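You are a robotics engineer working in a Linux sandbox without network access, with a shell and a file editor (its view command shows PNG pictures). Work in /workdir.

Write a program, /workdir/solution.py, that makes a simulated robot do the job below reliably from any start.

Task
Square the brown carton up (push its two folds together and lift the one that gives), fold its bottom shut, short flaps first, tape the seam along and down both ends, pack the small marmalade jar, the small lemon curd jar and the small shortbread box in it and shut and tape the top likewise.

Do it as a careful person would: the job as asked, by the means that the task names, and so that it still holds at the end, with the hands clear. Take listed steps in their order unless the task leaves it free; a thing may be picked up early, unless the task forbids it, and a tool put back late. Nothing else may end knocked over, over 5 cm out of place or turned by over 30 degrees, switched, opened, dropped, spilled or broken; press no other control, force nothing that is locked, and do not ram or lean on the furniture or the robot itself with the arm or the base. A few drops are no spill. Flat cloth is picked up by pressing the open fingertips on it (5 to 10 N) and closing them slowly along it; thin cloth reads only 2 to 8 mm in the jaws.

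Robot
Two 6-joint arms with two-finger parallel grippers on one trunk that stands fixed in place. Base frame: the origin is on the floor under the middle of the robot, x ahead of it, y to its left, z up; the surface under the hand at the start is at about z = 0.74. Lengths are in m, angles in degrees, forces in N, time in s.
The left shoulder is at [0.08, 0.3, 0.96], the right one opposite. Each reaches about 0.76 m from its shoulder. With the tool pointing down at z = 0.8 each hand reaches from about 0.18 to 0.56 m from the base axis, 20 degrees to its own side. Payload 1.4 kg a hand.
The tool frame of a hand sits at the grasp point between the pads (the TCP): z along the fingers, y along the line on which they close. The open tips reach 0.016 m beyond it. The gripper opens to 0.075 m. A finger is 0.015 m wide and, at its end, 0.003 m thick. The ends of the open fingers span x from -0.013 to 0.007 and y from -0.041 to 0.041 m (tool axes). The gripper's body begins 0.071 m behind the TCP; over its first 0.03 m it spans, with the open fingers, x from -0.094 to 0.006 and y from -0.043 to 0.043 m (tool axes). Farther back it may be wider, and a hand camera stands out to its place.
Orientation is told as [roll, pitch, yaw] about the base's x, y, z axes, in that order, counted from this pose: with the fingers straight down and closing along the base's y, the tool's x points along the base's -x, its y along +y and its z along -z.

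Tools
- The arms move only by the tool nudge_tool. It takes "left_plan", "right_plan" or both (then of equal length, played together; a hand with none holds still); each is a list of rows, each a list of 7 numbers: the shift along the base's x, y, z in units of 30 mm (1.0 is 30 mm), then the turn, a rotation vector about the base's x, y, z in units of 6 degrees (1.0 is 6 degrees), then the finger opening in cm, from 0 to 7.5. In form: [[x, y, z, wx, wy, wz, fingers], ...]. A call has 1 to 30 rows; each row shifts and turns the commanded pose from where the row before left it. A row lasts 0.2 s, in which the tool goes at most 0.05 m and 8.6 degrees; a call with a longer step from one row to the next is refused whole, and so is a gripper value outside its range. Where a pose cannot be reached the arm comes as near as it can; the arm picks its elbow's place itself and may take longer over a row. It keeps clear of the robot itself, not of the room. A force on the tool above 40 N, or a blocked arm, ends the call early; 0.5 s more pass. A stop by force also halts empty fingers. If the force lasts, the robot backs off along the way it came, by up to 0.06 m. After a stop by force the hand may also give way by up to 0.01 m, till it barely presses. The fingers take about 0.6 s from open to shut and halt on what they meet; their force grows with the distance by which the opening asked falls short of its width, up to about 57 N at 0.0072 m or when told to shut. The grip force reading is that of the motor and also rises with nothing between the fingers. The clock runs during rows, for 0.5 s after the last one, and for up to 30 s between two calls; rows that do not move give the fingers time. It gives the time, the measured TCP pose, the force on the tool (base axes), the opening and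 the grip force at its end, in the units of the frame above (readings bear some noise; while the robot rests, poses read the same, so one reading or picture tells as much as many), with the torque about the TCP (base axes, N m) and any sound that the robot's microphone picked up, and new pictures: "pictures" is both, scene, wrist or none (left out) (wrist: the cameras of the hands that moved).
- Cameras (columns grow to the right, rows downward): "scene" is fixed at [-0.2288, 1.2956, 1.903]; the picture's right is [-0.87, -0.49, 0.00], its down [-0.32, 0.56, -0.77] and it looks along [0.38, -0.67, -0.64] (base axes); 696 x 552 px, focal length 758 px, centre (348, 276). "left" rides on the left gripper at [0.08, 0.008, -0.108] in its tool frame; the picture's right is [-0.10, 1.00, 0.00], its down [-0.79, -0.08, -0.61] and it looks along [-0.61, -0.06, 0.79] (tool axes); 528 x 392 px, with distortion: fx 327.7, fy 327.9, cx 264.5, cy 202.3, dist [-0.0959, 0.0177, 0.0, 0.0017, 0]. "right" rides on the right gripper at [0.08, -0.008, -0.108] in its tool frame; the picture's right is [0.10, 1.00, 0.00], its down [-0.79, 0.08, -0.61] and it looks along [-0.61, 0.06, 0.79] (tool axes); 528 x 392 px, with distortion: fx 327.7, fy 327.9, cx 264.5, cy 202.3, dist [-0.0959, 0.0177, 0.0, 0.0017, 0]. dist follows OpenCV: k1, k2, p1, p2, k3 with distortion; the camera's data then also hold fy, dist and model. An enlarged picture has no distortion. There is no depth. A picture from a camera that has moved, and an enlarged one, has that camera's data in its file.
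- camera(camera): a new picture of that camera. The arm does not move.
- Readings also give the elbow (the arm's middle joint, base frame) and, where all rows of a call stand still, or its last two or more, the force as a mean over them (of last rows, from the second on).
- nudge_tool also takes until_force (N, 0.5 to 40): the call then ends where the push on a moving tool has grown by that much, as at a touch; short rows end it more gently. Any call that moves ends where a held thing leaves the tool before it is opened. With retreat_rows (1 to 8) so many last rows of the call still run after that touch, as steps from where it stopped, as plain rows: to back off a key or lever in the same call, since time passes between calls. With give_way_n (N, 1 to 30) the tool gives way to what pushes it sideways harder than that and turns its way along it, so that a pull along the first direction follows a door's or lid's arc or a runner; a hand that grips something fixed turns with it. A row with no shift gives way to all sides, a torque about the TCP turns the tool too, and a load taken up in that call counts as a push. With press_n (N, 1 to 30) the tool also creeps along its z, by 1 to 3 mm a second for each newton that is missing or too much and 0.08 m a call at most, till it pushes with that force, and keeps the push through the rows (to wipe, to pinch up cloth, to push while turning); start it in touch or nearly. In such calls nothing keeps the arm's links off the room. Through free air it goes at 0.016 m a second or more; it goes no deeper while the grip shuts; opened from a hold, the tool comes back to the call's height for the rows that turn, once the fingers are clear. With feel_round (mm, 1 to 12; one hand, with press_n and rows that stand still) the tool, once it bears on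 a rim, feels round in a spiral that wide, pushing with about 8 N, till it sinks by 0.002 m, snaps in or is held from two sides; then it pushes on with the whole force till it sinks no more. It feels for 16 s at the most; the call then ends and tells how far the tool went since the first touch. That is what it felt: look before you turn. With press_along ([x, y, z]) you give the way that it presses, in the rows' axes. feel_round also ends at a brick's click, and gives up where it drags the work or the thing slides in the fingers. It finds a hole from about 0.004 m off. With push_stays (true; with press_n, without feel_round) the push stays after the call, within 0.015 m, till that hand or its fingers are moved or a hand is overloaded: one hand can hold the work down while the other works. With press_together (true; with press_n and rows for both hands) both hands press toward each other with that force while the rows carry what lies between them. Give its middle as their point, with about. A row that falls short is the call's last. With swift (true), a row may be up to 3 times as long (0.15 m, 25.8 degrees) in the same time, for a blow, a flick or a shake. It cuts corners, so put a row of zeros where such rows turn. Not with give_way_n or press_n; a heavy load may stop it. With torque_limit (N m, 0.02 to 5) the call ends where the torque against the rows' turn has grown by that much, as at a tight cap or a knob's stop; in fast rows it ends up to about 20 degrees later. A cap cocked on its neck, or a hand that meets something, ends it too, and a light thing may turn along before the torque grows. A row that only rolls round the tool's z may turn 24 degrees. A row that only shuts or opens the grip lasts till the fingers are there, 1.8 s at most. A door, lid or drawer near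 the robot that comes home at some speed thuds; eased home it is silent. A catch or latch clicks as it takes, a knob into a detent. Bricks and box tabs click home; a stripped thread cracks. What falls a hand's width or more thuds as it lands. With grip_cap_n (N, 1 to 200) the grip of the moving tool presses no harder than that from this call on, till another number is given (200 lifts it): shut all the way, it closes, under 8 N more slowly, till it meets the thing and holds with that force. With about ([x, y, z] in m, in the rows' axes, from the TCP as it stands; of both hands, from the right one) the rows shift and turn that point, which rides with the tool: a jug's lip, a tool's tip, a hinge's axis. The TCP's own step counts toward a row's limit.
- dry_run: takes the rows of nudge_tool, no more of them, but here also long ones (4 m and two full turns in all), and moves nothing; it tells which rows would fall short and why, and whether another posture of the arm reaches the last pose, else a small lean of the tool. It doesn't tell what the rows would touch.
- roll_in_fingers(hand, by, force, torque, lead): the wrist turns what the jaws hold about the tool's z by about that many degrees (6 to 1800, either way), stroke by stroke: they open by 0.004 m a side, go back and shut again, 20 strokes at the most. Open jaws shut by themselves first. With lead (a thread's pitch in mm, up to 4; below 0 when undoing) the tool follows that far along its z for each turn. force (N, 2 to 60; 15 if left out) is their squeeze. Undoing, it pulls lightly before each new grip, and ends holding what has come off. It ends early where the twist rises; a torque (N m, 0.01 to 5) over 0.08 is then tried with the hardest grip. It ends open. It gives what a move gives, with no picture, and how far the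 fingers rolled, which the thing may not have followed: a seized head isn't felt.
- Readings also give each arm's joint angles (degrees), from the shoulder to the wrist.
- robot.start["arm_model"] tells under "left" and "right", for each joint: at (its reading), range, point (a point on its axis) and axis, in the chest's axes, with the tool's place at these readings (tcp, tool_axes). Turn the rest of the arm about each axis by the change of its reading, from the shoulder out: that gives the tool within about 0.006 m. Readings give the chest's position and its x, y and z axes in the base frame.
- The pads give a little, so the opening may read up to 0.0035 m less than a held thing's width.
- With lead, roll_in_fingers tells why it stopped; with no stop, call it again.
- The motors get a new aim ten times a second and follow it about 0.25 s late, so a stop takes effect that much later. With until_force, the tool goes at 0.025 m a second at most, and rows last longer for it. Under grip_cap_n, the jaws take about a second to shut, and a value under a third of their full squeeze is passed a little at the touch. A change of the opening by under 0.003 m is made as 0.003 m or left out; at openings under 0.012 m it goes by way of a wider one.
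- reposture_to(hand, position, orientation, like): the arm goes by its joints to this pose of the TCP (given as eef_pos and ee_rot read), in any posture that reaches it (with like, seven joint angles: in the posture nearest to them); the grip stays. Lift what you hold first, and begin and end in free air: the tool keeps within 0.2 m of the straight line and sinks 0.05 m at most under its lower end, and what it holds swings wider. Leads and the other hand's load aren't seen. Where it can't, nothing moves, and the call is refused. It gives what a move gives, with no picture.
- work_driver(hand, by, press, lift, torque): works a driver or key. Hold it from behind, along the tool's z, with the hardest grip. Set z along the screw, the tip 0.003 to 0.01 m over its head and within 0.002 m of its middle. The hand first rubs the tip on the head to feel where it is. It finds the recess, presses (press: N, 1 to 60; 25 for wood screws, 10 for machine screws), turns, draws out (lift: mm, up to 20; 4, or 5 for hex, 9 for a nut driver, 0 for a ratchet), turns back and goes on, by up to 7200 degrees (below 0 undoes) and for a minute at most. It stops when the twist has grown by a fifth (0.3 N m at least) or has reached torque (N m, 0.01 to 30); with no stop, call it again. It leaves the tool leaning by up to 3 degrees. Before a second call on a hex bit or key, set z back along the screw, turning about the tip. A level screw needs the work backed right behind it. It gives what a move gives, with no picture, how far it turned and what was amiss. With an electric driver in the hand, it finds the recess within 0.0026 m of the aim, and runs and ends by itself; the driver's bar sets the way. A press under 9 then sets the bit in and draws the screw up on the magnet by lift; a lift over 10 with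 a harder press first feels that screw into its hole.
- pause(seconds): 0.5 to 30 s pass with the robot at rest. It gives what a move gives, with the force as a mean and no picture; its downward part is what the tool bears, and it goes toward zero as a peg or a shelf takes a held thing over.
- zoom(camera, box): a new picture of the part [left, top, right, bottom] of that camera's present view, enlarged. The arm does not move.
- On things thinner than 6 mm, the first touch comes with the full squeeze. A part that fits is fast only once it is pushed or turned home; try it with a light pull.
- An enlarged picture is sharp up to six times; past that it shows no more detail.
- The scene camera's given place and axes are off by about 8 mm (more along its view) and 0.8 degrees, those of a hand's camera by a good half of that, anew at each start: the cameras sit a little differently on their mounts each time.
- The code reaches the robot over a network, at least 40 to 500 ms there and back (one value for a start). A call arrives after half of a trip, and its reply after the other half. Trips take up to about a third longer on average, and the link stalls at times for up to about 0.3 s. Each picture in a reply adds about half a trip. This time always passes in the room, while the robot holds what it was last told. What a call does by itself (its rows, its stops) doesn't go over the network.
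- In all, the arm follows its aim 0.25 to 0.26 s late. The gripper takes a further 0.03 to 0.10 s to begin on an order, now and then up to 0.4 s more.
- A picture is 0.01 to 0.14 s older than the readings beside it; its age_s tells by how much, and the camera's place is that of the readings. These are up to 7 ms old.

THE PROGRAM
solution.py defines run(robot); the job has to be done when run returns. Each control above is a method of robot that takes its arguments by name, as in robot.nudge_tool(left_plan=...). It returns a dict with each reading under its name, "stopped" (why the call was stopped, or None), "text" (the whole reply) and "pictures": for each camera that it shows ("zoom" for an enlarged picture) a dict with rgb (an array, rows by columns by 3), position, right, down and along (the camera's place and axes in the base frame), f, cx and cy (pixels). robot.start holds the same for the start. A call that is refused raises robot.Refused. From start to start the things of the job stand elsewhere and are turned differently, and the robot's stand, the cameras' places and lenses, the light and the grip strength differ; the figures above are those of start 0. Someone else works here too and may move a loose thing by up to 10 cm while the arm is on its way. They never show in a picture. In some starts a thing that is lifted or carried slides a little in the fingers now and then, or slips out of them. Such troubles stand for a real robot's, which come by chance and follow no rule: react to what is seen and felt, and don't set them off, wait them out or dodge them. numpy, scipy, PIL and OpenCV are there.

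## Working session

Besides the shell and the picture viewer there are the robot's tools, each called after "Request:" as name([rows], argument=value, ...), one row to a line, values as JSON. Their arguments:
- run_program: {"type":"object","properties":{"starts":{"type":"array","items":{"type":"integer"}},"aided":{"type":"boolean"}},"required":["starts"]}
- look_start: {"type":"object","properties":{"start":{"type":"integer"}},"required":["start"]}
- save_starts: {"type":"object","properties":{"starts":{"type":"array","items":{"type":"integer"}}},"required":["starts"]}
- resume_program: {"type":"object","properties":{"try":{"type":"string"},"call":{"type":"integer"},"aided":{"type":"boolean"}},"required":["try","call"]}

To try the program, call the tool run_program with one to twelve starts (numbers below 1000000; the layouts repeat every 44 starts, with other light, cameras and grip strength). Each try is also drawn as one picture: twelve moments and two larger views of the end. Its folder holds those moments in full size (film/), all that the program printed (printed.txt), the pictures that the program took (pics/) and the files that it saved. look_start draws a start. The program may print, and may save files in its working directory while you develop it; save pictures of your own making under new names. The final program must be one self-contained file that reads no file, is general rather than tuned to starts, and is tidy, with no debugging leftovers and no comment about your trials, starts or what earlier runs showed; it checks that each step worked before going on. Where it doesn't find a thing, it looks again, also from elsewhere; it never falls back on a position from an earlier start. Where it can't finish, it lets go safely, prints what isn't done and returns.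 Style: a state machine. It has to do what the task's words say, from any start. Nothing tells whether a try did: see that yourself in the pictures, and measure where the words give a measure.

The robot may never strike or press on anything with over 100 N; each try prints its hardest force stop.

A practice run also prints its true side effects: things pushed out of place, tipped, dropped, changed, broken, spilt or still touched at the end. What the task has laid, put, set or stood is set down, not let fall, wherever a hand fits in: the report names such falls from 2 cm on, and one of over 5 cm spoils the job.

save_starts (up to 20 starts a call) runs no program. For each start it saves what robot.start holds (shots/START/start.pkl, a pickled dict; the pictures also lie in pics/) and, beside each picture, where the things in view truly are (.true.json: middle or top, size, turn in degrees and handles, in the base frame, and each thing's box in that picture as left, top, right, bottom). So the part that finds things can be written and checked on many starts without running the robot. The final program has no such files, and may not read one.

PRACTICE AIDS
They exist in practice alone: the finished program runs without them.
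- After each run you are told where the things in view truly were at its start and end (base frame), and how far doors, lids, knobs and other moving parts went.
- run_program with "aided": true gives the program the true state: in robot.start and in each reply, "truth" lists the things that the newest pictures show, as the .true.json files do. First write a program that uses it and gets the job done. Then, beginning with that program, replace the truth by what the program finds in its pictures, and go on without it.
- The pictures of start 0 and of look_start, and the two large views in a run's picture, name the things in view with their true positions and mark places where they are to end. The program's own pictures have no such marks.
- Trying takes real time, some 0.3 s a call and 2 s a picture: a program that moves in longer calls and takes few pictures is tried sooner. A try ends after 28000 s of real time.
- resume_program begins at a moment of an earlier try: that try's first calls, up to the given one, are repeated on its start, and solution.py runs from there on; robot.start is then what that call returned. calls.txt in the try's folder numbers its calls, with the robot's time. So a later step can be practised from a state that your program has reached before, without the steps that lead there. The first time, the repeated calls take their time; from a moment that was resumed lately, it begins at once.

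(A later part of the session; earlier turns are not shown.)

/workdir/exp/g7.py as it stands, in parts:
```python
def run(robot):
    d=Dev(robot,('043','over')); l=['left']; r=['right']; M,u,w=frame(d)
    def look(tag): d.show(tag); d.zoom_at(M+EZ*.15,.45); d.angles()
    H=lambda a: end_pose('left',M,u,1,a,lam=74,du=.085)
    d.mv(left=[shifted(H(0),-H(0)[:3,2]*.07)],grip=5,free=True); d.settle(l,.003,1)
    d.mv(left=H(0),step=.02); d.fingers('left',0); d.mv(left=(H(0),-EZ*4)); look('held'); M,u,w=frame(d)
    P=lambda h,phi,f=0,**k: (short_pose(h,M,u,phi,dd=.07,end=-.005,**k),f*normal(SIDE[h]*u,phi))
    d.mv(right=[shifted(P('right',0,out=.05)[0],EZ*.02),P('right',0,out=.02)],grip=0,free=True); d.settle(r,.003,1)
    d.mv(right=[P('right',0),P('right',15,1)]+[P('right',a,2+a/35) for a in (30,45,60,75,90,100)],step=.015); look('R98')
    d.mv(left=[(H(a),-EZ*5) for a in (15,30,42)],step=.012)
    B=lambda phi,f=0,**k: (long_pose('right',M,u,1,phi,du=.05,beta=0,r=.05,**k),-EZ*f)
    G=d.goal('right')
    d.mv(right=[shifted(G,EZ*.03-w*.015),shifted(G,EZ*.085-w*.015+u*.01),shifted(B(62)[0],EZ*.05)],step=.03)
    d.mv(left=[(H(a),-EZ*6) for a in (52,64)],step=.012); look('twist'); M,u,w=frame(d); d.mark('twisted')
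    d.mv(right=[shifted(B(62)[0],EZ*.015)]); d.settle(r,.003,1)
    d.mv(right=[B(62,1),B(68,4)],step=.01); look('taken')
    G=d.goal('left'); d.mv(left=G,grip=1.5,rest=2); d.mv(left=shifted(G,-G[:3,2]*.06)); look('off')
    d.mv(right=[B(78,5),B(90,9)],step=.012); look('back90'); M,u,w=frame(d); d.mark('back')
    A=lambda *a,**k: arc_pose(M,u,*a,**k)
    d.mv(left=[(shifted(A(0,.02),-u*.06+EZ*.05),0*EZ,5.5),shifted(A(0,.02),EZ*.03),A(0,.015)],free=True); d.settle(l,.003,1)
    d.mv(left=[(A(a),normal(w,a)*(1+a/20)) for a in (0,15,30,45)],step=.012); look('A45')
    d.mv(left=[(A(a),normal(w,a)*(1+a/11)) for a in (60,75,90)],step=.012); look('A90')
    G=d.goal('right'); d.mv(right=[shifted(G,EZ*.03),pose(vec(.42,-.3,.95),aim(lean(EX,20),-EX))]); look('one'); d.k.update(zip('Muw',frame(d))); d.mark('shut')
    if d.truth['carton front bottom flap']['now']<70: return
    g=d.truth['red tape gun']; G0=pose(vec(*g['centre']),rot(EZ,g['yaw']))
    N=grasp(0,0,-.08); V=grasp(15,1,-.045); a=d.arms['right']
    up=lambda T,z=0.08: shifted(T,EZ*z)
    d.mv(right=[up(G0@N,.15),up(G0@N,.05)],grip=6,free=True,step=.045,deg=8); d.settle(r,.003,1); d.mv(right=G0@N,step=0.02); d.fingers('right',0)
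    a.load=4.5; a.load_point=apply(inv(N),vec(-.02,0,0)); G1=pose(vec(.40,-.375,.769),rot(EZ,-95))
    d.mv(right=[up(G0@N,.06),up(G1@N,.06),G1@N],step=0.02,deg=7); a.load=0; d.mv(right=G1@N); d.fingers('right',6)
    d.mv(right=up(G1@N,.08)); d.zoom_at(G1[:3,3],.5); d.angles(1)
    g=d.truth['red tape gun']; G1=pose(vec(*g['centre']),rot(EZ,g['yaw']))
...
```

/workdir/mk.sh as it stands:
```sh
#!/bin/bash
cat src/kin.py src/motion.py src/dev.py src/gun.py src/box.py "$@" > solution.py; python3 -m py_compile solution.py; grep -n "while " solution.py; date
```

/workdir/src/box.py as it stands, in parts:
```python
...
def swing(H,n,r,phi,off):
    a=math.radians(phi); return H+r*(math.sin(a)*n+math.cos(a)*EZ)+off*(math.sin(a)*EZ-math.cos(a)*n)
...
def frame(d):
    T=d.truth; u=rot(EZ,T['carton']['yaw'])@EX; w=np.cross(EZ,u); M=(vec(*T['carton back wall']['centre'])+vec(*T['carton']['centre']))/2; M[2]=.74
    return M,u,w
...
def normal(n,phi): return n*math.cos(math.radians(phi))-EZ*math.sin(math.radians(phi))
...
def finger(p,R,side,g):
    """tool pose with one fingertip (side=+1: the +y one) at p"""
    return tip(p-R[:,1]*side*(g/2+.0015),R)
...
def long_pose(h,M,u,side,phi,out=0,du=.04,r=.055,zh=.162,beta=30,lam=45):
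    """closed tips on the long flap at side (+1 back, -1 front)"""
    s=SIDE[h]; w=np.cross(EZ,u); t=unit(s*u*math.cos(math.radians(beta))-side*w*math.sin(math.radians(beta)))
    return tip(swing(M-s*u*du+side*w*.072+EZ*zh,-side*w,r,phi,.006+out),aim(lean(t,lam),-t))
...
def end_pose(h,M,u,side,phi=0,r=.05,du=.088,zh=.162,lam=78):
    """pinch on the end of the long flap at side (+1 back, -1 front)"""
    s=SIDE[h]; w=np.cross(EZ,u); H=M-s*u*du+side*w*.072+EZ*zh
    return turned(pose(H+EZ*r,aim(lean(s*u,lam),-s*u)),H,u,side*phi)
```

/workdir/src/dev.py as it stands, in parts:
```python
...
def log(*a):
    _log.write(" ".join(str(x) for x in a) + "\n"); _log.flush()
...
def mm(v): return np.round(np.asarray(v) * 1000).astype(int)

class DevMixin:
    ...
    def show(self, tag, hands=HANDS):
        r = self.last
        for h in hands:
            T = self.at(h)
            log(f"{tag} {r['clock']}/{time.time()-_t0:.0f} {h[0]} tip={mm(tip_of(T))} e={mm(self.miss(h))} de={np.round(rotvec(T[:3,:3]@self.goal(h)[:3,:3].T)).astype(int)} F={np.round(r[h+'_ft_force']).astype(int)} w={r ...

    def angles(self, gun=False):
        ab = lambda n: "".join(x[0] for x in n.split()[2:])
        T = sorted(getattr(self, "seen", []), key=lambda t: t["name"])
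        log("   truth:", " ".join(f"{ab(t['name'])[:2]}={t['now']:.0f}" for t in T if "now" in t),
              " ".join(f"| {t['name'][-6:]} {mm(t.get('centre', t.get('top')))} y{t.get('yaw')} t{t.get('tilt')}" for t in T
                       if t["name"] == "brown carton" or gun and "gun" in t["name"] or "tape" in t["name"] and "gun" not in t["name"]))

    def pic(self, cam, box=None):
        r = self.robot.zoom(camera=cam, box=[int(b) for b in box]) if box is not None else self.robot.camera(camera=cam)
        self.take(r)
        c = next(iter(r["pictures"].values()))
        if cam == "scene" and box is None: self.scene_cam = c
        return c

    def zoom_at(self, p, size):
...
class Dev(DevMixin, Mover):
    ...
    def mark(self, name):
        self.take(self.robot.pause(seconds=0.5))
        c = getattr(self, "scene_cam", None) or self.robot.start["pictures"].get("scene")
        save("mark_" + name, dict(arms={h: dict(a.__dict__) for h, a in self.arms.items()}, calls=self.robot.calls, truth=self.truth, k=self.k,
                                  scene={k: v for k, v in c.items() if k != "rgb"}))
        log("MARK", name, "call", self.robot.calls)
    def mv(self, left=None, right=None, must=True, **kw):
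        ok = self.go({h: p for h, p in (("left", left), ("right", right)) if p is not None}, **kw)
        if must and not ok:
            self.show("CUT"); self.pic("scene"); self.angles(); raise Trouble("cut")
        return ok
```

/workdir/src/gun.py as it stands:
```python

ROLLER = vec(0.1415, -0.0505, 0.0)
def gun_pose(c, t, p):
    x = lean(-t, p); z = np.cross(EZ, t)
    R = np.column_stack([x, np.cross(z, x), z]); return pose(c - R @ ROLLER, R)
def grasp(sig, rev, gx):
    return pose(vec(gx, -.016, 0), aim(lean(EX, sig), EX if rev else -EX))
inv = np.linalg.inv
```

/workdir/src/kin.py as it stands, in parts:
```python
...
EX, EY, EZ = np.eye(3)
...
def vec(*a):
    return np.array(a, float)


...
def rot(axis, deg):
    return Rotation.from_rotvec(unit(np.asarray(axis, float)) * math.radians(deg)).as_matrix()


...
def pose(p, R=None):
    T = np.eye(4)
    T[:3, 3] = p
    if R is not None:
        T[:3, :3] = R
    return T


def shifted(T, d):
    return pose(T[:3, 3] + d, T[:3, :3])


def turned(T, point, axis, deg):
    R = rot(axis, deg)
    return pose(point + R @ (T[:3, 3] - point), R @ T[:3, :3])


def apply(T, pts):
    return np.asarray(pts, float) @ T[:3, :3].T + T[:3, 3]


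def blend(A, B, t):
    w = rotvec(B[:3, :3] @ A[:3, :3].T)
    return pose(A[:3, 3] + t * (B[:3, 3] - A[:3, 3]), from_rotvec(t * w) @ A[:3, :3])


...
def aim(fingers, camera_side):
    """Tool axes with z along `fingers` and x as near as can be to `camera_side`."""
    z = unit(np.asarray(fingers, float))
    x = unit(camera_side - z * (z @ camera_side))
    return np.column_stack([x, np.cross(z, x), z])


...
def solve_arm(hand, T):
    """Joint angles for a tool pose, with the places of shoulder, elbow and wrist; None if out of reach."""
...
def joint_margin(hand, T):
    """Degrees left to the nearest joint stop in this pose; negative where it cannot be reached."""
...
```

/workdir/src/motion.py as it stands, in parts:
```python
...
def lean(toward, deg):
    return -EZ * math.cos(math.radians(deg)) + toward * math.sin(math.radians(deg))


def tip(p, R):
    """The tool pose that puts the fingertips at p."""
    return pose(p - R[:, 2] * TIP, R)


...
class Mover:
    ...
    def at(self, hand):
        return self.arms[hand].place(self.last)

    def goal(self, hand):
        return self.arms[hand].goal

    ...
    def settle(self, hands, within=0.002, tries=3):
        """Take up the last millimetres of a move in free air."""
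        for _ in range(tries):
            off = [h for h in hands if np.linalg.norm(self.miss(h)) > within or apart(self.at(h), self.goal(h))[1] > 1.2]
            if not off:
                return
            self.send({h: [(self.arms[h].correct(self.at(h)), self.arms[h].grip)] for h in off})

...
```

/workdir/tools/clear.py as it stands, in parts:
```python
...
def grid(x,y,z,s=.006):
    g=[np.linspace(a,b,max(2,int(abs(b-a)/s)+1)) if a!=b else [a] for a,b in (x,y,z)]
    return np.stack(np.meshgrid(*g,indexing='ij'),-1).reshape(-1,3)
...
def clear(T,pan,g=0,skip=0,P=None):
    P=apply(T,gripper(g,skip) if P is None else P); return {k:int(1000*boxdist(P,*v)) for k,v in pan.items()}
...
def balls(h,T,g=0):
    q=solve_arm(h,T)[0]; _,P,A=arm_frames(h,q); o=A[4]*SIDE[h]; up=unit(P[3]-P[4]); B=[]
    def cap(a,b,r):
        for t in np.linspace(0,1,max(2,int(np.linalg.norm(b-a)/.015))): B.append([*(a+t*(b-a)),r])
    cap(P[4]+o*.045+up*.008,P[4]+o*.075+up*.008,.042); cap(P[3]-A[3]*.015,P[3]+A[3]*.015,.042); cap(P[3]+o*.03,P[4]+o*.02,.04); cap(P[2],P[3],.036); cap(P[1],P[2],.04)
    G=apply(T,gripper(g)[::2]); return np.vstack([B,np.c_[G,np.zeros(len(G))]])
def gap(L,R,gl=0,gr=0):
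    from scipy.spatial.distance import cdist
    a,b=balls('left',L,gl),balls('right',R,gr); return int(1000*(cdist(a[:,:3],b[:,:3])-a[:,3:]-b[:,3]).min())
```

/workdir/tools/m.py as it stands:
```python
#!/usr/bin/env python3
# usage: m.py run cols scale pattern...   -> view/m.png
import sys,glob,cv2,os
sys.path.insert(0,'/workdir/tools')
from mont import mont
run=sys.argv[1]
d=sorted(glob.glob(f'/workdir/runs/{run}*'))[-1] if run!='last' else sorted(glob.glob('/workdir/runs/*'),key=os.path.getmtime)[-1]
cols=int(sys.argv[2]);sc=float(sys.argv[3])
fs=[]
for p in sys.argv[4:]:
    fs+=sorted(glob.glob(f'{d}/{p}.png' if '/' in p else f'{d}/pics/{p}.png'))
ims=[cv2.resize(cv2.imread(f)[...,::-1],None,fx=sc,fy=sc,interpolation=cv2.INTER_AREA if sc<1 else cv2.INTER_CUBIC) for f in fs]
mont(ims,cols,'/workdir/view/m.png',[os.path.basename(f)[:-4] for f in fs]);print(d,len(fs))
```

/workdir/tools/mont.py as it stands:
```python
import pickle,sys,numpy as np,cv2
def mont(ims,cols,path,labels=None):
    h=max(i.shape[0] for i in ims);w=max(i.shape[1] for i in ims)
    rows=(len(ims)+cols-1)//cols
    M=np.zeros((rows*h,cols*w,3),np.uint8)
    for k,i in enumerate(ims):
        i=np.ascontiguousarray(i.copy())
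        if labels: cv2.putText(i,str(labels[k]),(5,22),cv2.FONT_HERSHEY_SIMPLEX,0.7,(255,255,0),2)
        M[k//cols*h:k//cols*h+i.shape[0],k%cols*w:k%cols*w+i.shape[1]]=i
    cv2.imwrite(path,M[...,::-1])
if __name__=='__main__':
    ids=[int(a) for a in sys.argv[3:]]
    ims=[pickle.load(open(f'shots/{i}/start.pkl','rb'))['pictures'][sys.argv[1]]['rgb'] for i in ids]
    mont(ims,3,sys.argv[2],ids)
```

View /workdir/view/m.png

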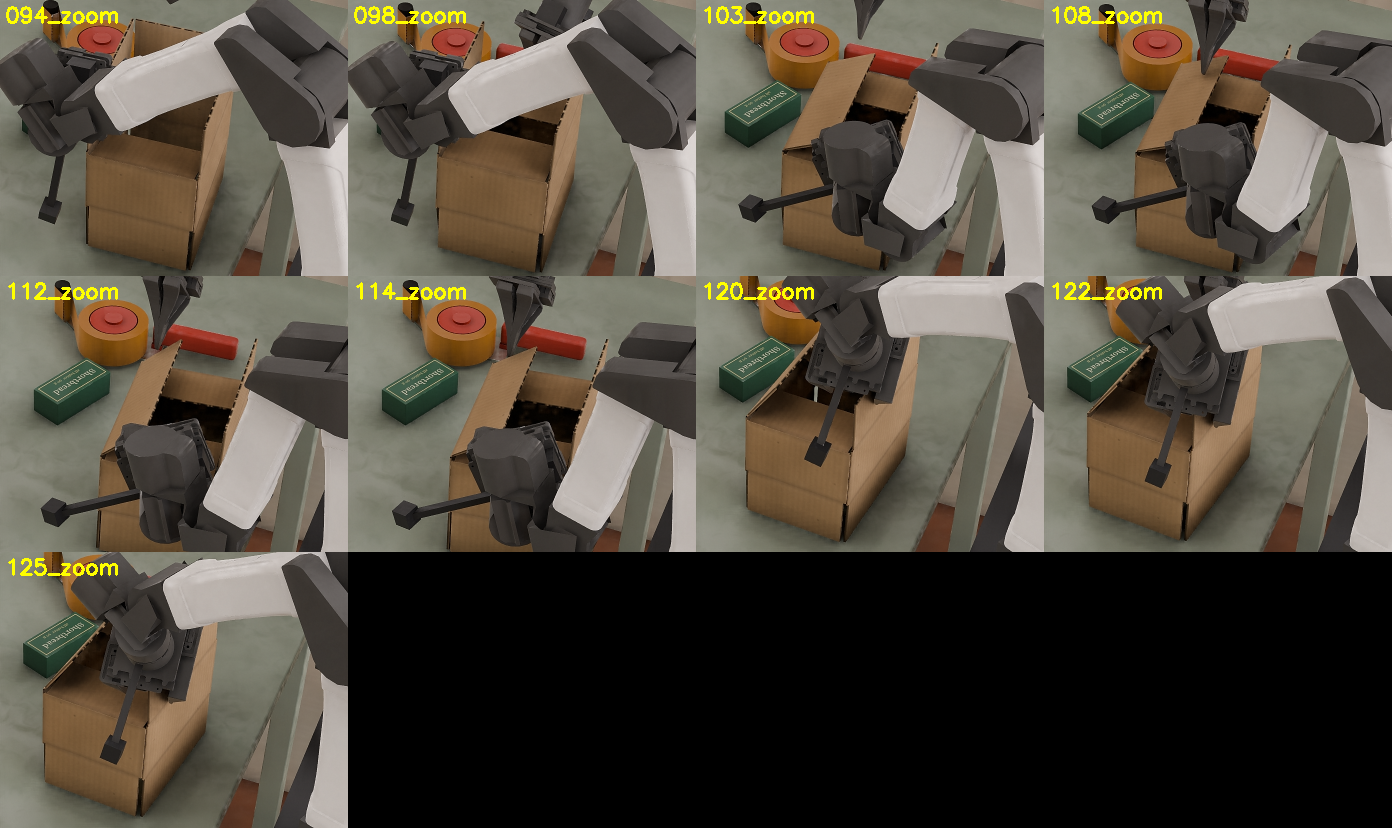

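```bash
cd /workdir && cat >> src/box.py <<'E'
def both_pose(M,u,side,phi,out=0,ins=.05,lam=45,r=.048,zh=.162,g=.055,rho=0):
    w=np.cross(EZ,u); o=swing(M-u*(.102-ins)+side*w*.072+EZ*zh,-side*w,r,phi,.0035+out)
    R=rot(u,rho*side)@aim(lean(u,lam),-u); return finger(o,R,side*np.sign(R[:,1]@w),g)
E
python3 - <<'E'
s=open('exp/g7.py').read()
a=s.index("    G=d.goal('right'); d.mv(right=[shifted(G,EZ*.03),pose(vec(.42")
s="""def run(robot):
    d=Dev(robot,('045','twisted')); l=['left']; r=['right']; M,u,w=frame(d)
    def look(tag): d.show(tag); d.zoom_at(M+EZ*.15,.45); d.angles()
    H=lambda a: end_pose('left',M,u,1,a,lam=74,du=.085)
    H0=d.goal('left'); H=lambda a: turned(H0,M+w*.072+EZ*.162,u,a-64)
    Q=lambda phi,f=0,**k: (long_pose('right',M,u,-1,phi,du=.045,**k),f*normal(w,phi))
    d.mv(left=(H(44),-EZ*5),right=[shifted(Q(0,out=.025)[0],EZ*.03),Q(0,out=.02)]); d.settle(r,.003,1); look('front0')
    d.mv(left=[(H(44),-EZ*5-w*f) for f in (0,2,2,2)],right=[Q(a,f) for a,f in ((0,0),(15,2),(30,3),(45,4))],step=.012); look('front45')
    if d.truth['carton front bottom flap']['now']<25: return
    d.mv(left=[(H(44),-EZ*5-w*f) for f in (2,1,0)],right=[Q(60,5),Q(75,6),Q(90,10)],step=.012); look('front90')
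    d.mv(left=[(H(64),-EZ*5),(H(36),-EZ*1)],step=.012); d.mv(left=H(36),grip=3,rest=2); d.mv(left=shifted(H(36),-H(36)[:3,2]*.055)); look('off'); M,u,w=frame(d); d.mark('front')
    A=lambda *a,**k: both_pose(M,u,1,*a,**k)
    d.mv(left=[(shifted(A(30,.02),-u*.08+EZ*.03),0*EZ,5.5),shifted(A(30,.015),EZ*.02),A(30,.01)],free=True); d.settle(l,.003,1)
    d.mv(left=[(A(a),normal(-w,a)*(1+a/20)) for a in (30,45,60)],step=.012); look('A60')
    d.mv(left=[(A(a),normal(-w,a)*(1+a/11)) for a in (75,90)],step=.012); look('A90')
"""+s[a:].replace("if d.truth['carton front bottom flap']['now']<70","if min(d.truth[f'carton {n} bottom flap']['now'] for n in ('front','back'))<70")
open('exp/g8.py','w').write(s)
E
./mk.sh exp/g8.py
```

```text
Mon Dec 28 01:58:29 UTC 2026
```

Request:
resume_program(try="045_start17", call=80, aided=true)

```text
start 17: the program ran to its end; ended at 190 s after 38 calls; force stops 0; side effects: gr carton back bottom is still touched; gr carton front bottom is still touched; gr tape gun is still touched; picture: runs/046_start17/film.png
truly, at the start (base frame, m): brown carton middle [0.421, 0.073, 0.742], turned -95.0 degrees; small marmalade jar middle [0.397, 0.376, 0.771], turned 36.0 degrees; brown carton inside top [0.382, 0.076, 0.813], turned -95.0 degrees; small lemon curd jar middle [0.524, 0.442, 0.771], turned 104.0 degrees; small shortbread box middle [0.574, -0.13, 0.76], turned 68.0 degrees; brown carton back bottom flap middle [0.329, -0.06, 0.751], turned to 0.0 degrees (shut 90.0, open 0.0); brown carton left bottom flap middle [0.346, 0.109, 0.748], turned to 0.0 degrees (shut 90.0, open 0.0); brown carton back wall middle [0.41, -0.067, 0.751], turned to 178.0 degrees (shut 90.0, open 0.0); brown carton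 front bottom flap middle [0.34, 0.079, 0.742], turned to 0.0 degrees (shut 90.0, open 0.0); brown carton left wall middle [0.424, 0.103, 0.748], turned to 2.0 degrees (shut 90.0, open 0.0); brown carton back top flap middle [0.491, -0.073, 0.751], turned to 0.0 degrees (shut 90.0, open 0.0); brown carton left top flap middle [0.501, 0.097, 0.748], turned to 0.0 degrees (shut 90.0, open 0.0); brown carton front top flap middle [0.502, 0.066, 0.742], turned to 0.0 degrees (shut 90.0, open 0.0); red tape gun middle [0.532, -0.289, 0.769], turned 3.0 degrees
truly, at the end (base frame, m): brown carton middle [0.315, -0.011, 0.856], turned -84.0 degrees; small marmalade jar middle [0.397, 0.376, 0.771], turned 36.0 degrees; brown carton inside top [0.386, -0.003, 0.896], turned -84.0 degrees; small lemon curd jar middle [0.524, 0.442, 0.771], turned 104.0 degrees; small shortbread box middle [0.574, -0.13, 0.76], turned 68.0 degrees; brown carton left bottom flap middle [0.378, 0.061, 0.898], turned to 90.2 degrees (shut 90.0, open 0.0); brown carton back bottom flap middle [0.424, -0.003, 0.913], turned to 72.1 degrees (shut 90.0, open 0.0); red tape gun middle [0.404, -0.374, 0.885], turned -97.0 degrees; brown carton left wall middle [0.375, 0.096, 0.856], turned to 88.3 degrees (shut 90.0, open 0.0); brown carton front bottom flap middle [0.35, -0.007, 0.903], turned to 88.9 degrees (shut 90.0, open 0.0); brown carton back wall middle [0.458, 0.001, 0.856], turned to 91.7 degrees (shut 90.0, open 0.0); brown carton right bottom flap middle [0.394, -0.071, 0.898], turned to 89.6 degrees (shut 90.0, open 0.0); brown carton left top flap middle [0.375, 0.096, 0.779], turned to 0.0 degrees (shut 90.0, open 0.0); brown carton back top flap middle [0.458, 0.001, 0.775], turned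 to 0.4 degrees (shut 90.0, open 0.0); brown carton right wall middle [0.398, -0.106, 0.856], turned to 88.3 degrees (shut 90.0, open 0.0); brown carton front top flap middle [0.317, -0.011, 0.775], turned to 3.6 degrees (shut 90.0, open 0.0)
truly, parts that move: brown carton back bottom flap turns from 90 (shut) to 0 (open) degrees: 0 at the start, 0 to 76.6 on the way, 72.1 at the end; brown carton left bottom flap turns from 90 (shut) to 0 (open) degrees: 0 at the start, 0 to 101.3 on the way, 90.2 at the end; brown carton back wall turns from 90 (shut) to 0 (open) degrees: 178 at the start, 91.6 to 178 on the way, 91.7 at the end; brown carton front bottom flap turns from 90 (shut) to 0 (open) degrees: 0 at the start, -1.2 to 90.3 on the way, 88.9 at the end; brown carton left wall turns from 90 (shut) to 0 (open) degrees: 2 at the start, 2 to 88.4 on the way, 88.3 at the end; brown carton back top flap turns from 90 (shut) to 0 (open) degrees: 0 at the start, -0.3 to 7.7 on the way, 0.4 at the end; brown carton left top flap turns from 90 (shut) to 0 (open) degrees: 0 at the start, 0 to 0 on the way, 0 at the end; brown carton front top flap turns from 90 (shut) to 0 (open) degrees: 0 at the start, -1.5 to 4.6 on the way, 3.6 at the end
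```

```bash
cd /workdir && ./L | cut -c1-190; python3 tools/m.py last 4 0.5 '*zoom*' '*scene*'
```

```text
front0 134.1/72 l tip=[411  65 933] e=[-4 -1 -5] de=[0 2 0] F=[ 0 -2  0] w=2.4
front0 134.1/72 r tip=[295 -58 957] e=[1 1 0] de=[1 0 0] F=[5 4 1] w=0.0
   truth: bb=43 bt=2 bw=92 fb=-1 ft=1 lb=90 lt=0 lw=88 rb=88 rt=-0 rw=88 | carton [314 -13 856] y-85.0 t90
front45 136.7/80 l tip=[413  68 932] e=[-2  2 -5] de=[0 2 0] F=[ 1 -2  0] w=2.7
front45 136.7/80 r tip=[347 -49 947] e=[-6  6  2] de=[1 0 1] F=[-11  -3   2] w=0.0
   truth: bb=43 bt=3 bw=92 fb=25 ft=0 lb=90 lt=0 lw=88 rb=88 rt=-0 rw=88 | carton [320 -10 856] y-84.0 t90
front90 138.9/87 l tip=[414  69 933] e=[-1  3 -5] de=[0 2 0] F=[0 0 1] w=2.7
front90 138.9/87 r tip=[373 -47 902] e=[-2  7 -6] de=[1 0 1] F=[ 1  2 12] w=0.0
   truth: bb=43 bt=2 bw=92 fb=90 ft=1 lb=90 lt=0 lw=88 rb=90 rt=-0 rw=88 | carton [319 -10 856] y-84.0 t90
off 144.4/100 l tip=[410 121 960] e=[3 3 5] de=[ 0 -1  0] F=[ 7 -1 -1] w=29.6
off 144.4/100 r tip=[373 -46 902] e=[-1  7 -6] de=[1 0 1] F=[ 0  0 12] w=0.0
   truth: bb=33 bt=1 bw=92 fb=90 ft=2 lb=90 lt=0 lw=88 rb=90 rt=-0 rw=88 | carton [318 -10 856] y-84.0 t90
MARK front call 92
A60 151.8/114 l tip=[391  48 927] e=[ 4  1 -2] de=[0 0 0] F=[10  0  6] w=55.8
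A60 151.8/114 r tip=[374 -47 902] e=[ 0  6 -6] de=[1 0 1] F=[ 0  1 11] w=0.0
   truth: bb=46 bt=-0 bw=92 fb=90 ft=4 lb=90 lt=0 lw=88 rb=90 rt=-0 rw=88 | carton [314 -11 856] y-84.0 t90
A90 153.5/120 l tip=[391  49 903] e=[12  3 -3] de=[ 1 -3  1] F=[ 1  1 11] w=55.8
A90 153.5/120 r tip=[374 -47 902] e=[ 0  6 -6] de=[1 0 1] F=[ 0  2 12] w=0.0
   truth: bb=75 bt=-0 bw=92 fb=90 ft=5 lb=90 lt=0 lw=88 rb=90 rt=-0 rw=88 | carton [314 -11 856] y-84.0 t90
one 158.1/130 l tip=[395  49 903] e=[16  3 -2] de=[ 1 -4  1] F=[ 1  2 12] w=55.4
one 158.1/130 r tip=[ 427 -301  934] e=[ 2 -1 -1] de=[ 0 -1  0] F=[-8  0 -4] w=0.0
   truth: bb=72 bt=-0 bw=92 fb=89 ft=4 lb=90 lt=0 lw=88 rb=90 rt=-0 rw=88 | carton [314 -11 856] y-84.0 t90
MARK shut call 101
   truth: bb=72 bt=0 bw=92 fb=89 ft=4 lb=90 lt=0 lw=88 rb=90 rw=88 | carton [314 -11 856] y-84.0 t90 | pe gun [ 403 -376  769] y-96.0 t0
rev 186.8/191 r tip=[ 391 -332  755] e=[0 2 1] de=[1 1 0] F=[-4 -2  2] w=21.8
   truth: bb=72 bt=0 bw=92 fb=89 ft=4 lb=90 lt=0 lw=88 rb=90 rw=88 | carton [315 -11 856] y-84.0 t90 | pe gun [ 404 -374  885] y-97.0 t1
MARK armed call 118
/workdir/runs/046_start17 9
```

View /workdir/view/m.png

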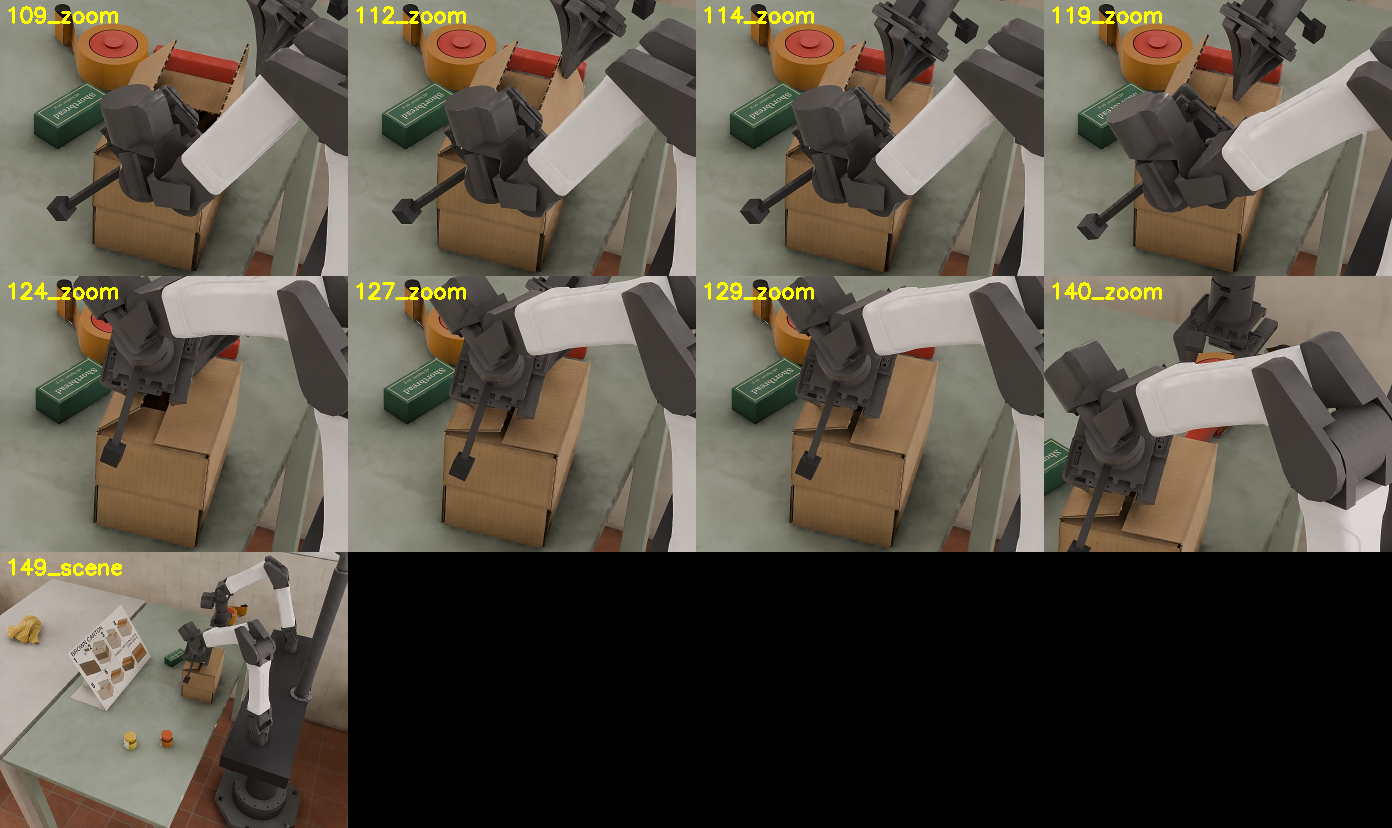

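```bash
cd /workdir
cat > /tmp/b1.py <<'E'
exec(open('/workdir/tools/clear.py').read())
def gunpts():
    a=np.arange(0,6.28,.2); P=[]
    for z in (-.027,0,.027):
        P.append(np.c_[.0365+.053*np.cos(a),.0095+.053*np.sin(a),z+0*a]); 
    P.append(grid((-.1535,-.025),(-.028,-.004),(-.016,.016),.012)); P.append(grid((.08,.1415),(-.0505,-.0245),(-.029,.029),.012))
    return np.vstack(P)
GP=gunpts()
from scipy.spatial.distance import cdist
def ggap(G,L,g):
    b=balls('left',L,g); return int(1000*(cdist(apply(G,GP),b[:,:3])-b[:,3]).min())
if __name__=='__main__':
 for az,M in ((-84,vec(.386,-.005,.74)),(-72,vec(.38,-.05,.74))):
  u=rot(EZ,az)@EX; t=-u; V=grasp(15,1,-.045)
  Ls=[tip(M-u*du+EZ*.164,aim(lean(u,lam),-u)) for du,lam in ((.052,45),(.085,65))]
  print('az',az)
  for s,z,ps in ((-.116,.115,(-10,0,10)),(-.116,.164,(0,10,20)),(-.07,.176,(0,20,45)),(-.03,.176,(0,20,45)),(.03,.176,(0,20,45)),(.104,.176,(20,45,60)),(.116,.115,(45,60,75))):
    o=[]
    for p in ps:
        G=gun_pose(M+t*s+EZ*z,t,p); T=G@V
        if solve_arm('right',T) is None: o.append((p,None)); continue
        o.append((p,int(joint_margin('right',T)),[(gap(L,T,.04,.022),ggap(G,L,.04)) for L in Ls] if s<.05 else ''))
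    print('  ',s,z,o)
E
cp /tmp/b1.py tools/tape.py; python3 /tmp/b1.py
```

```text
az -84
   -0.116 0.115 [(-10, 30, [(176, 170), (249, 205)]), (0, 35, [(143, 162), (215, 198)]), (10, 40, [(109, 138), (180, 187)])]
   -0.116 0.164 [(0, 46, [(161, 154), (227, 198)]), (10, 49, [(129, 135), (194, 194)]), (20, 40, [(98, 114), (160, 185)])]
   -0.07 0.176 [(0, 52, [(131, 108), (191, 152)]), (20, 34, [(78, 69), (128, 143)]), (45, 19, [(-25, -7), (45, 72)])]
   -0.03 0.176 [(0, 46, [(106, 68), (158, 112)]), (20, 30, [(50, 30), (99, 103)]), (45, 17, [(-35, -34), (17, 43)])]
   0.03 0.176 [(0, 39, [(70, 11), (116, 53)]), (20, 26, [(-2, 0), (74, 44)]), (45, 15, [(-58, -36), (-25, 1)])]
   0.104 0.176 [(20, 22, ''), (45, None), (60, None)]
   0.116 0.115 [(45, None), (60, None), (75, None)]
az -72
   -0.116 0.115 [(-10, 34, [(176, 170), (249, 205)]), (0, 34, [(143, 162), (215, 198)]), (10, 35, [(109, 138), (180, 187)])]
   -0.116 0.164 [(0, 45, [(161, 154), (227, 198)]), (10, 46, [(129, 135), (194, 194)]), (20, 46, [(98, 114), (160, 185)])]
   -0.07 0.176 [(0, 48, [(131, 108), (191, 152)]), (20, 52, [(71, 69), (128, 143)]), (45, 33, [(-10, -26), (45, 57)])]
   -0.03 0.176 [(0, 49, [(106, 68), (158, 112)]), (20, 48, [(38, 30), (99, 103)]), (45, 28, [(-38, -36), (27, 27)])]
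   0.03 0.176 [(0, 54, [(56, 11), (116, 53)]), (20, 40, [(-4, -12), (74, 44)]), (45, 23, [(-38, -34), (-3, -14)])]
   0.104 0.176 [(20, 32, ''), (45, 19, ''), (60, 13, '')]
   0.116 0.115 [(45, 18, ''), (60, 13, ''), (75, 8, '')]
```

```bash
cd /workdir && cat > exp/t1.py <<'E'
def run(robot):
    d=Dev(robot,('046','armed')); l=['left']; r=['right']; M,u,w=frame(d); V=d.k['V']; t=-u
    def look(tag,cam=True):
        d.show(tag); log('   roller',mm((apply(d.at('right')@inv(V),ROLLER)-M)@np.c_[t,w,EZ])); 
        if cam: d.pic('right')
        d.zoom_at(M+EZ*.15,.45); d.angles(1)
    S=lambda z,f,g: (tip(M-u*.07-w*.003+EZ*(.164+z),aim(lean(u,55),-u)),-EZ*f,g)
    d.mv(left=[(shifted(d.goal('left'),EZ*.03),0*EZ,5.5),S(.05,0,6)],step=.015); d.settle(l)
    d.mv(left=[S(.025,5,6),S(.01,11,5),S(0,16,4)],step=.008); look('press',0)
    P=lambda s,z,p,f=0*EZ: (gun_pose(M+t*s+EZ*z,t,p)@V,f)
    d.mv(right=[P(-.2,.16,5),P(-.14,.115,5)]); d.settle(r); look('near')
    d.mv(right=[P(-.116,.115,5),P(-.116,.115,5,t*6)],step=.006,rest=2); look('touch')
    d.mv(right=[P(-.116,.16,5,t*6)],step=.006); look('up')
    C=lambda a,p,F: P(-.104-.012*math.cos(math.radians(a)),.164+.012*math.sin(math.radians(a)),p,normal(t,a)*F)
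    d.mv(right=[C(0,5,6),C(45,10,7),C(90,15,8),P(-.07,.176,15,-EZ*8)],step=.006); look('top'); d.mark('top')
    d.mv(right=[P(-.02,.176,15,-EZ*8)],step=.008); look('mid')
    for x in d.seen:
        if 'tape' in x['name']: log(x)
    d.mv(right=[P(-.02,.176,15),P(-.03,.22,15)],step=.008); look('lift')
    for x in d.seen:
        if 'tape' in x['name']: log(x)
E
./mk.sh exp/t1.py
```

```text
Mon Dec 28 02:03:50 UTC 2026
```

Request:
resume_program(try="046_start17", call=118, aided=true)

```text
start 17: the program crashed; ended at 203 s after 7 calls; force stops 0; side effects: none; picture: runs/047_start17/film.png
truly, at the start (base frame, m): brown carton middle [0.421, 0.073, 0.742], turned -95.0 degrees; small marmalade jar middle [0.397, 0.376, 0.771], turned 36.0 degrees; brown carton inside top [0.382, 0.076, 0.813], turned -95.0 degrees; small lemon curd jar middle [0.524, 0.442, 0.771], turned 104.0 degrees; small shortbread box middle [0.574, -0.13, 0.76], turned 68.0 degrees; brown carton back bottom flap middle [0.329, -0.06, 0.751], turned to 0.0 degrees (shut 90.0, open 0.0); brown carton left bottom flap middle [0.346, 0.109, 0.748], turned to 0.0 degrees (shut 90.0, open 0.0); brown carton back wall middle [0.41, -0.067, 0.751], turned to 178.0 degrees (shut 90.0, open 0.0); brown carton front bottom flap middle [0.34, 0.079, 0.742], turned to 0.0 degrees (shut 90.0, open 0.0); brown carton left wall middle [0.424, 0.103, 0.748], turned to 2.0 degrees (shut 90.0, open 0.0); brown carton back top flap middle [0.491, -0.073, 0.751], turned to 0.0 degrees (shut 90.0, open 0.0); brown carton left top flap middle [0.501, 0.097, 0.748], turned to 0.0 degrees (shut 90.0, open 0.0); brown carton front top flap middle [0.502, 0.066, 0.742], turned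 to 0.0 degrees (shut 90.0, open 0.0); red tape gun middle [0.532, -0.289, 0.769], turned 3.0 degrees
truly, at the end (base frame, m): brown carton middle [0.303, -0.006, 0.856], turned -82.0 degrees; small marmalade jar middle [0.397, 0.376, 0.771], turned 36.0 degrees; brown carton inside top [0.374, 0.004, 0.896], turned -82.0 degrees; small lemon curd jar middle [0.524, 0.442, 0.771], turned 104.0 degrees; small shortbread box middle [0.574, -0.13, 0.76], turned 68.0 degrees; brown carton left bottom flap middle [0.364, 0.066, 0.898], turned to 90.0 degrees (shut 90.0, open 0.0); brown carton back bottom flap middle [0.424, 0.005, 0.93], turned to 39.6 degrees (shut 90.0, open 0.0); brown carton left wall middle [0.361, 0.102, 0.856], turned to 87.7 degrees (shut 90.0, open 0.0); brown carton back wall middle [0.446, 0.008, 0.856], turned to 92.3 degrees (shut 90.0, open 0.0); brown carton front bottom flap middle [0.331, -0.002, 0.924], turned to 52.6 degrees (shut 90.0, open 0.0); brown carton right bottom flap middle [0.385, -0.064, 0.899], turned to 88.1 degrees (shut 90.0, open 0.0); brown carton left top flap middle [0.361, 0.102, 0.779], turned to 0.0 degrees (shut 90.0, open 0.0); brown carton back top flap middle [0.445, 0.008, 0.775], turned to 1.4 degrees (shut 90.0, open 0.0); brown carton right wall middle [0.388, -0.1, 0.856], turned to 87.7 degrees (shut 90.0, open 0.0); brown carton front top flap middle [0.304, -0.006, 0.775], turned to 1.0 degrees (shut 90.0, open 0.0); brown carton right top flap middle [0.388, -0.099, 0.779], turned to 1.1 degrees (shut 90.0, open 0.0)
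truly, parts that move: brown carton back bottom flap turns from 90 (shut) to 0 (open) degrees: 0 at the start, 0 to 76.6 on the way, 39.6 at the end; brown carton left bottom flap turns from 90 (shut) to 0 (open) degrees: 0 at the start, 0 to 90.3 on the way, 90 at the end; brown carton back wall turns from 90 (shut) to 0 (open) degrees: 178 at the start, 91.6 to 178 on the way, 92.3 at the end; brown carton front bottom flap turns from 90 (shut) to 0 (open) degrees: 0 at the start, -1.2 to 90.3 on the way, 52.6 at the end; brown carton left wall turns from 90 (shut) to 0 (open) degrees: 2 at the start, 2 to 88.4 on the way, 87.7 at the end; brown carton back top flap turns from 90 (shut) to 0 (open) degrees: 0 at the start, 0 to 1.4 on the way, 1.4 at the end; brown carton left top flap turns from 90 (shut) to 0 (open) degrees: 0 at the start, 0 to 0 on the way, 0 at the end; brown carton front top flap turns from 90 (shut) to 0 (open) degrees: 0 at the start, 0 to 1 on the way, 1 at the end
Traceback (most recent call last):
  File "solution.py", line 510, in run
    d.mv(right=[P(-.2,.16,5),P(-.14,.115,5)]); d.settle(r); look('near')
    ~~~~^^^^^^^^^^^^^^^^^^^^^^^^^^^^^^^^^^^^^
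  File "solution.py", line 417, in mv
    self.show("CUT"); self.pic("scene"); self.angles(); raise Trouble("cut")
                                                        ^^^^^^^^^^^^^^^^^^^^
<run_path>.Trouble: cut
```

```bash
cd /workdir && ./L | cut -c1-190; python3 tools/m.py last 4 0.55 '*zoom*' '*right*'
```

```text
press 196.3/118 l tip=[400  75 902] e=[24 11 -2] de=[ 2 -5  3] F=[ 1  2 18] w=41.1
press 196.3/118 r tip=[ 392 -329  874] e=[0 5 0] de=[1 0 1] F=[ 1 -1 -7] w=21.8
   roller [-495  -99  146]
   truth: bb=70 bw=92 fb=53 ft=1 lb=90 lt=0 lw=88 rb=89 rw=88 | carton [318  -7 866] y-80.0 t95 | pe gun [ 404 -374  886] y-97.0 t1
   >> 203.2 stopped in row 25 (right hand): the held thing left the tool; the commanded pose is now the measured one ['stopped in row 25 (right hand): the held thing left the tool; the comma
CUT 203.2/138 l tip=[408  73 910] e=[32  8  6] de=[ 1 -8  2] F=[0 0 1] w=39.8
CUT 203.2/138 r tip=[ 431 -157 1071] e=[0 0 0] de=[0 0 0] F=[0 1 0] w=0.0
   truth: bb=40 bt=1 bw=92 fb=53 ft=1 lb=90 lt=0 lw=88 rb=88 rt=1 rw=88 | carton [303  -6 856] y-82.0 t90
/workdir/runs/047_start17 1
```

View /workdir/view/m.png

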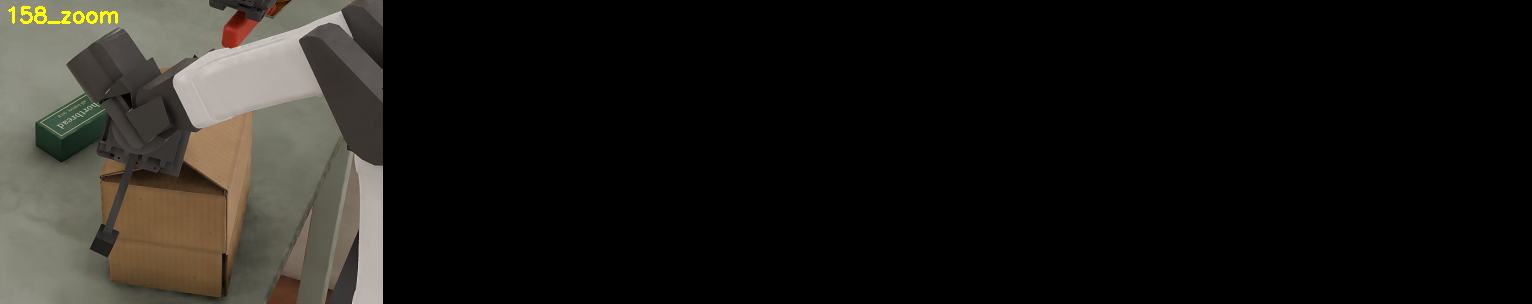

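```bash
cd /workdir && ls runs/047_start17/film runs/047_start17/pics | tail -22; grep ">>" runs/047_start17/log.txt; tail -4 runs/047_start17/calls.txt | cut -c1-300; python3 tools/m.py last 2 1 '*scene*'
```

```text
runs/047_start17/film:
00_130s.png
01_137s.png
02_144s.png
03_154s.png
04_163s.png
05_173s.png
06_173s.png
07_182s.png
08_192s.png
09_203s.png
10_203s.png
11_203s.png

runs/047_start17/pics:
158_zoom.json
158_zoom.png
161_scene.json
161_scene.png
   >> 203.2 stopped in row 25 (right hand): the held thing left the tool; the commanded pose is now the measured one ['stopped in row 25 (right hand): the held thing left the tool; the commanded pose is now the measured one']
122 196.3 s nudge_tool
123 196.5 s zoom
124 203.2 s nudge_tool
125 203.3 s camera
/workdir/runs/047_start17 1
```

View /workdir/runs/047_start17/film.png

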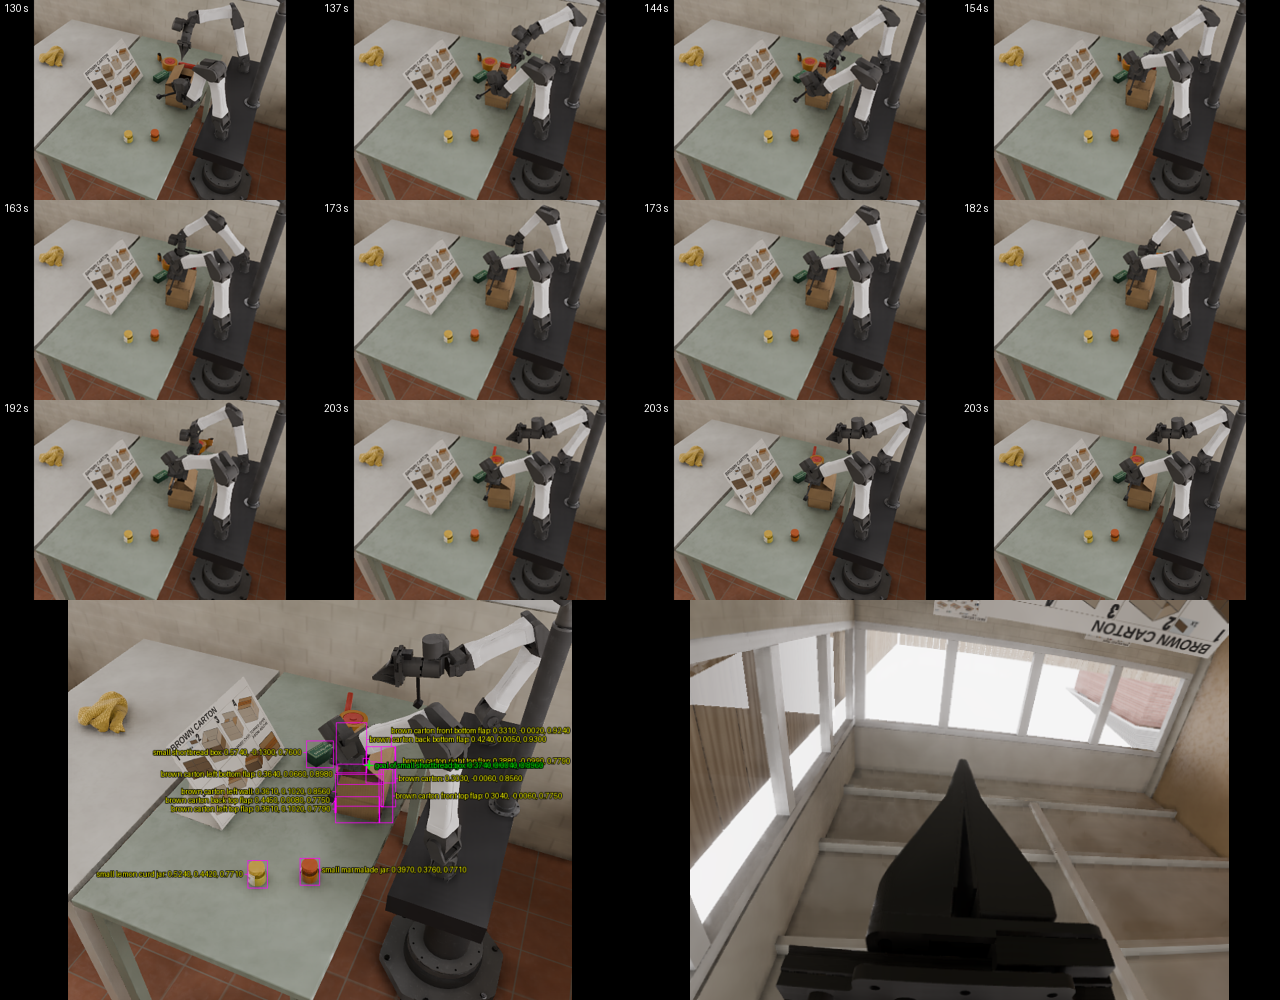

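```bash
cd /workdir && python3 - <<'E'
s=open('exp/g8.py').read()
s=s.replace("    Q=lambda phi,f=0,**k: (long_pose('right',M,u,-1,phi,du=.045,**k),f*normal(w,phi))\n","""    Q=lambda phi,f=0,**k: (long_pose('right',M,u,-1,phi,du=.045,**k),f*normal(w,phi))
    d.mv(left=(H(44),-EZ*3),right=shifted(d.goal('right'),u*.06+EZ*.02-w*.08)); H1=shifted(turned(H(44),M,EZ,15),vec(.385,-.05,.74)-M)
    d.mv(left=(H1,-EZ*2.5),step=.01,deg=3); d.mv(left=(H1,-EZ*5)); look('moved'); M,u,w=frame(d); H=lambda a: turned(H1,M+w*.072+EZ*.162,u,a-44)
""")
s=s.replace("both_pose(M,u,1,*a,**k)","both_pose(M,u,1,*a,r=.05,g=.046,ins=.04,lam=52,**k)").replace("0*EZ,5.5),shifted(A(30","0*EZ,4.6),shifted(A(30")
a=s.index("    d.mv(left=[(A(a),normal(-w,a)*(1+a/20))"); b=s.index("    G=d.goal('right'); d.mv(right=[shifted(G,EZ*.03),pose(vec(.42")
s=s[:a]+"""    G=d.goal('right')
    d.mv(left=[(A(a,rho=-10),normal(-w,a)*f) for a,f in ((30,1),(45,5),(60,7),(75,9))],right=[(G,-EZ*10+w*f) for f in (0,2,3,2)],step=.012); look('A75')
    d.mv(left=[(A(90,rho=-8),-EZ*11-w*2),(A(90),-EZ*16)],right=(G,-EZ*8),step=.012); look('A90')
"""+s[b:]
s+="""    t=-u
    def look(tag,cam=True):
        d.show(tag); log('   roller',mm((apply(d.at('right')@inv(V),ROLLER)-M)@np.c_[t,w,EZ])); d.zoom_at(M+EZ*.2-t*.1,.6); d.angles(1)
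    M,u,w=frame(d); t=-u
    P=lambda s,z,p,f=0*EZ: (gun_pose(M+t*s+EZ*z,t,p)@V,f)
    A,B=d.goal('right'),P(-.2,.16,5)[0]
    for k in (.35,.7,1): d.mv(right=blend(A,B,k)); look(k)
    d.mv(right=P(-.14,.115,5)); d.settle(r); look('near'); d.mark('near')
    d.mv(right=[P(-.116,.115,5),P(-.116,.115,5,t*6)],step=.006,rest=2); look('touch')
    d.mv(right=[P(-.116,.16,5,t*6)],step=.006); look('up')
    C=lambda a,p,F: P(-.104-.012*math.cos(math.radians(a)),.164+.012*math.sin(math.radians(a)),p,normal(t,a)*F)
    d.mv(right=[C(0,5,6),C(45,10,7),C(90,15,8),P(-.07,.176,15,-EZ*8)],step=.006); look('top'); d.mark('top')
    d.mv(right=[P(-.02,.176,15,-EZ*8)],step=.008); look('mid')
    for x in d.seen:
        if 'tape' in x['name']: log(x)
"""
open('exp/g9.py','w').write(s)
E
./mk.sh exp/g9.py
```

```text
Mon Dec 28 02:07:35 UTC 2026
```

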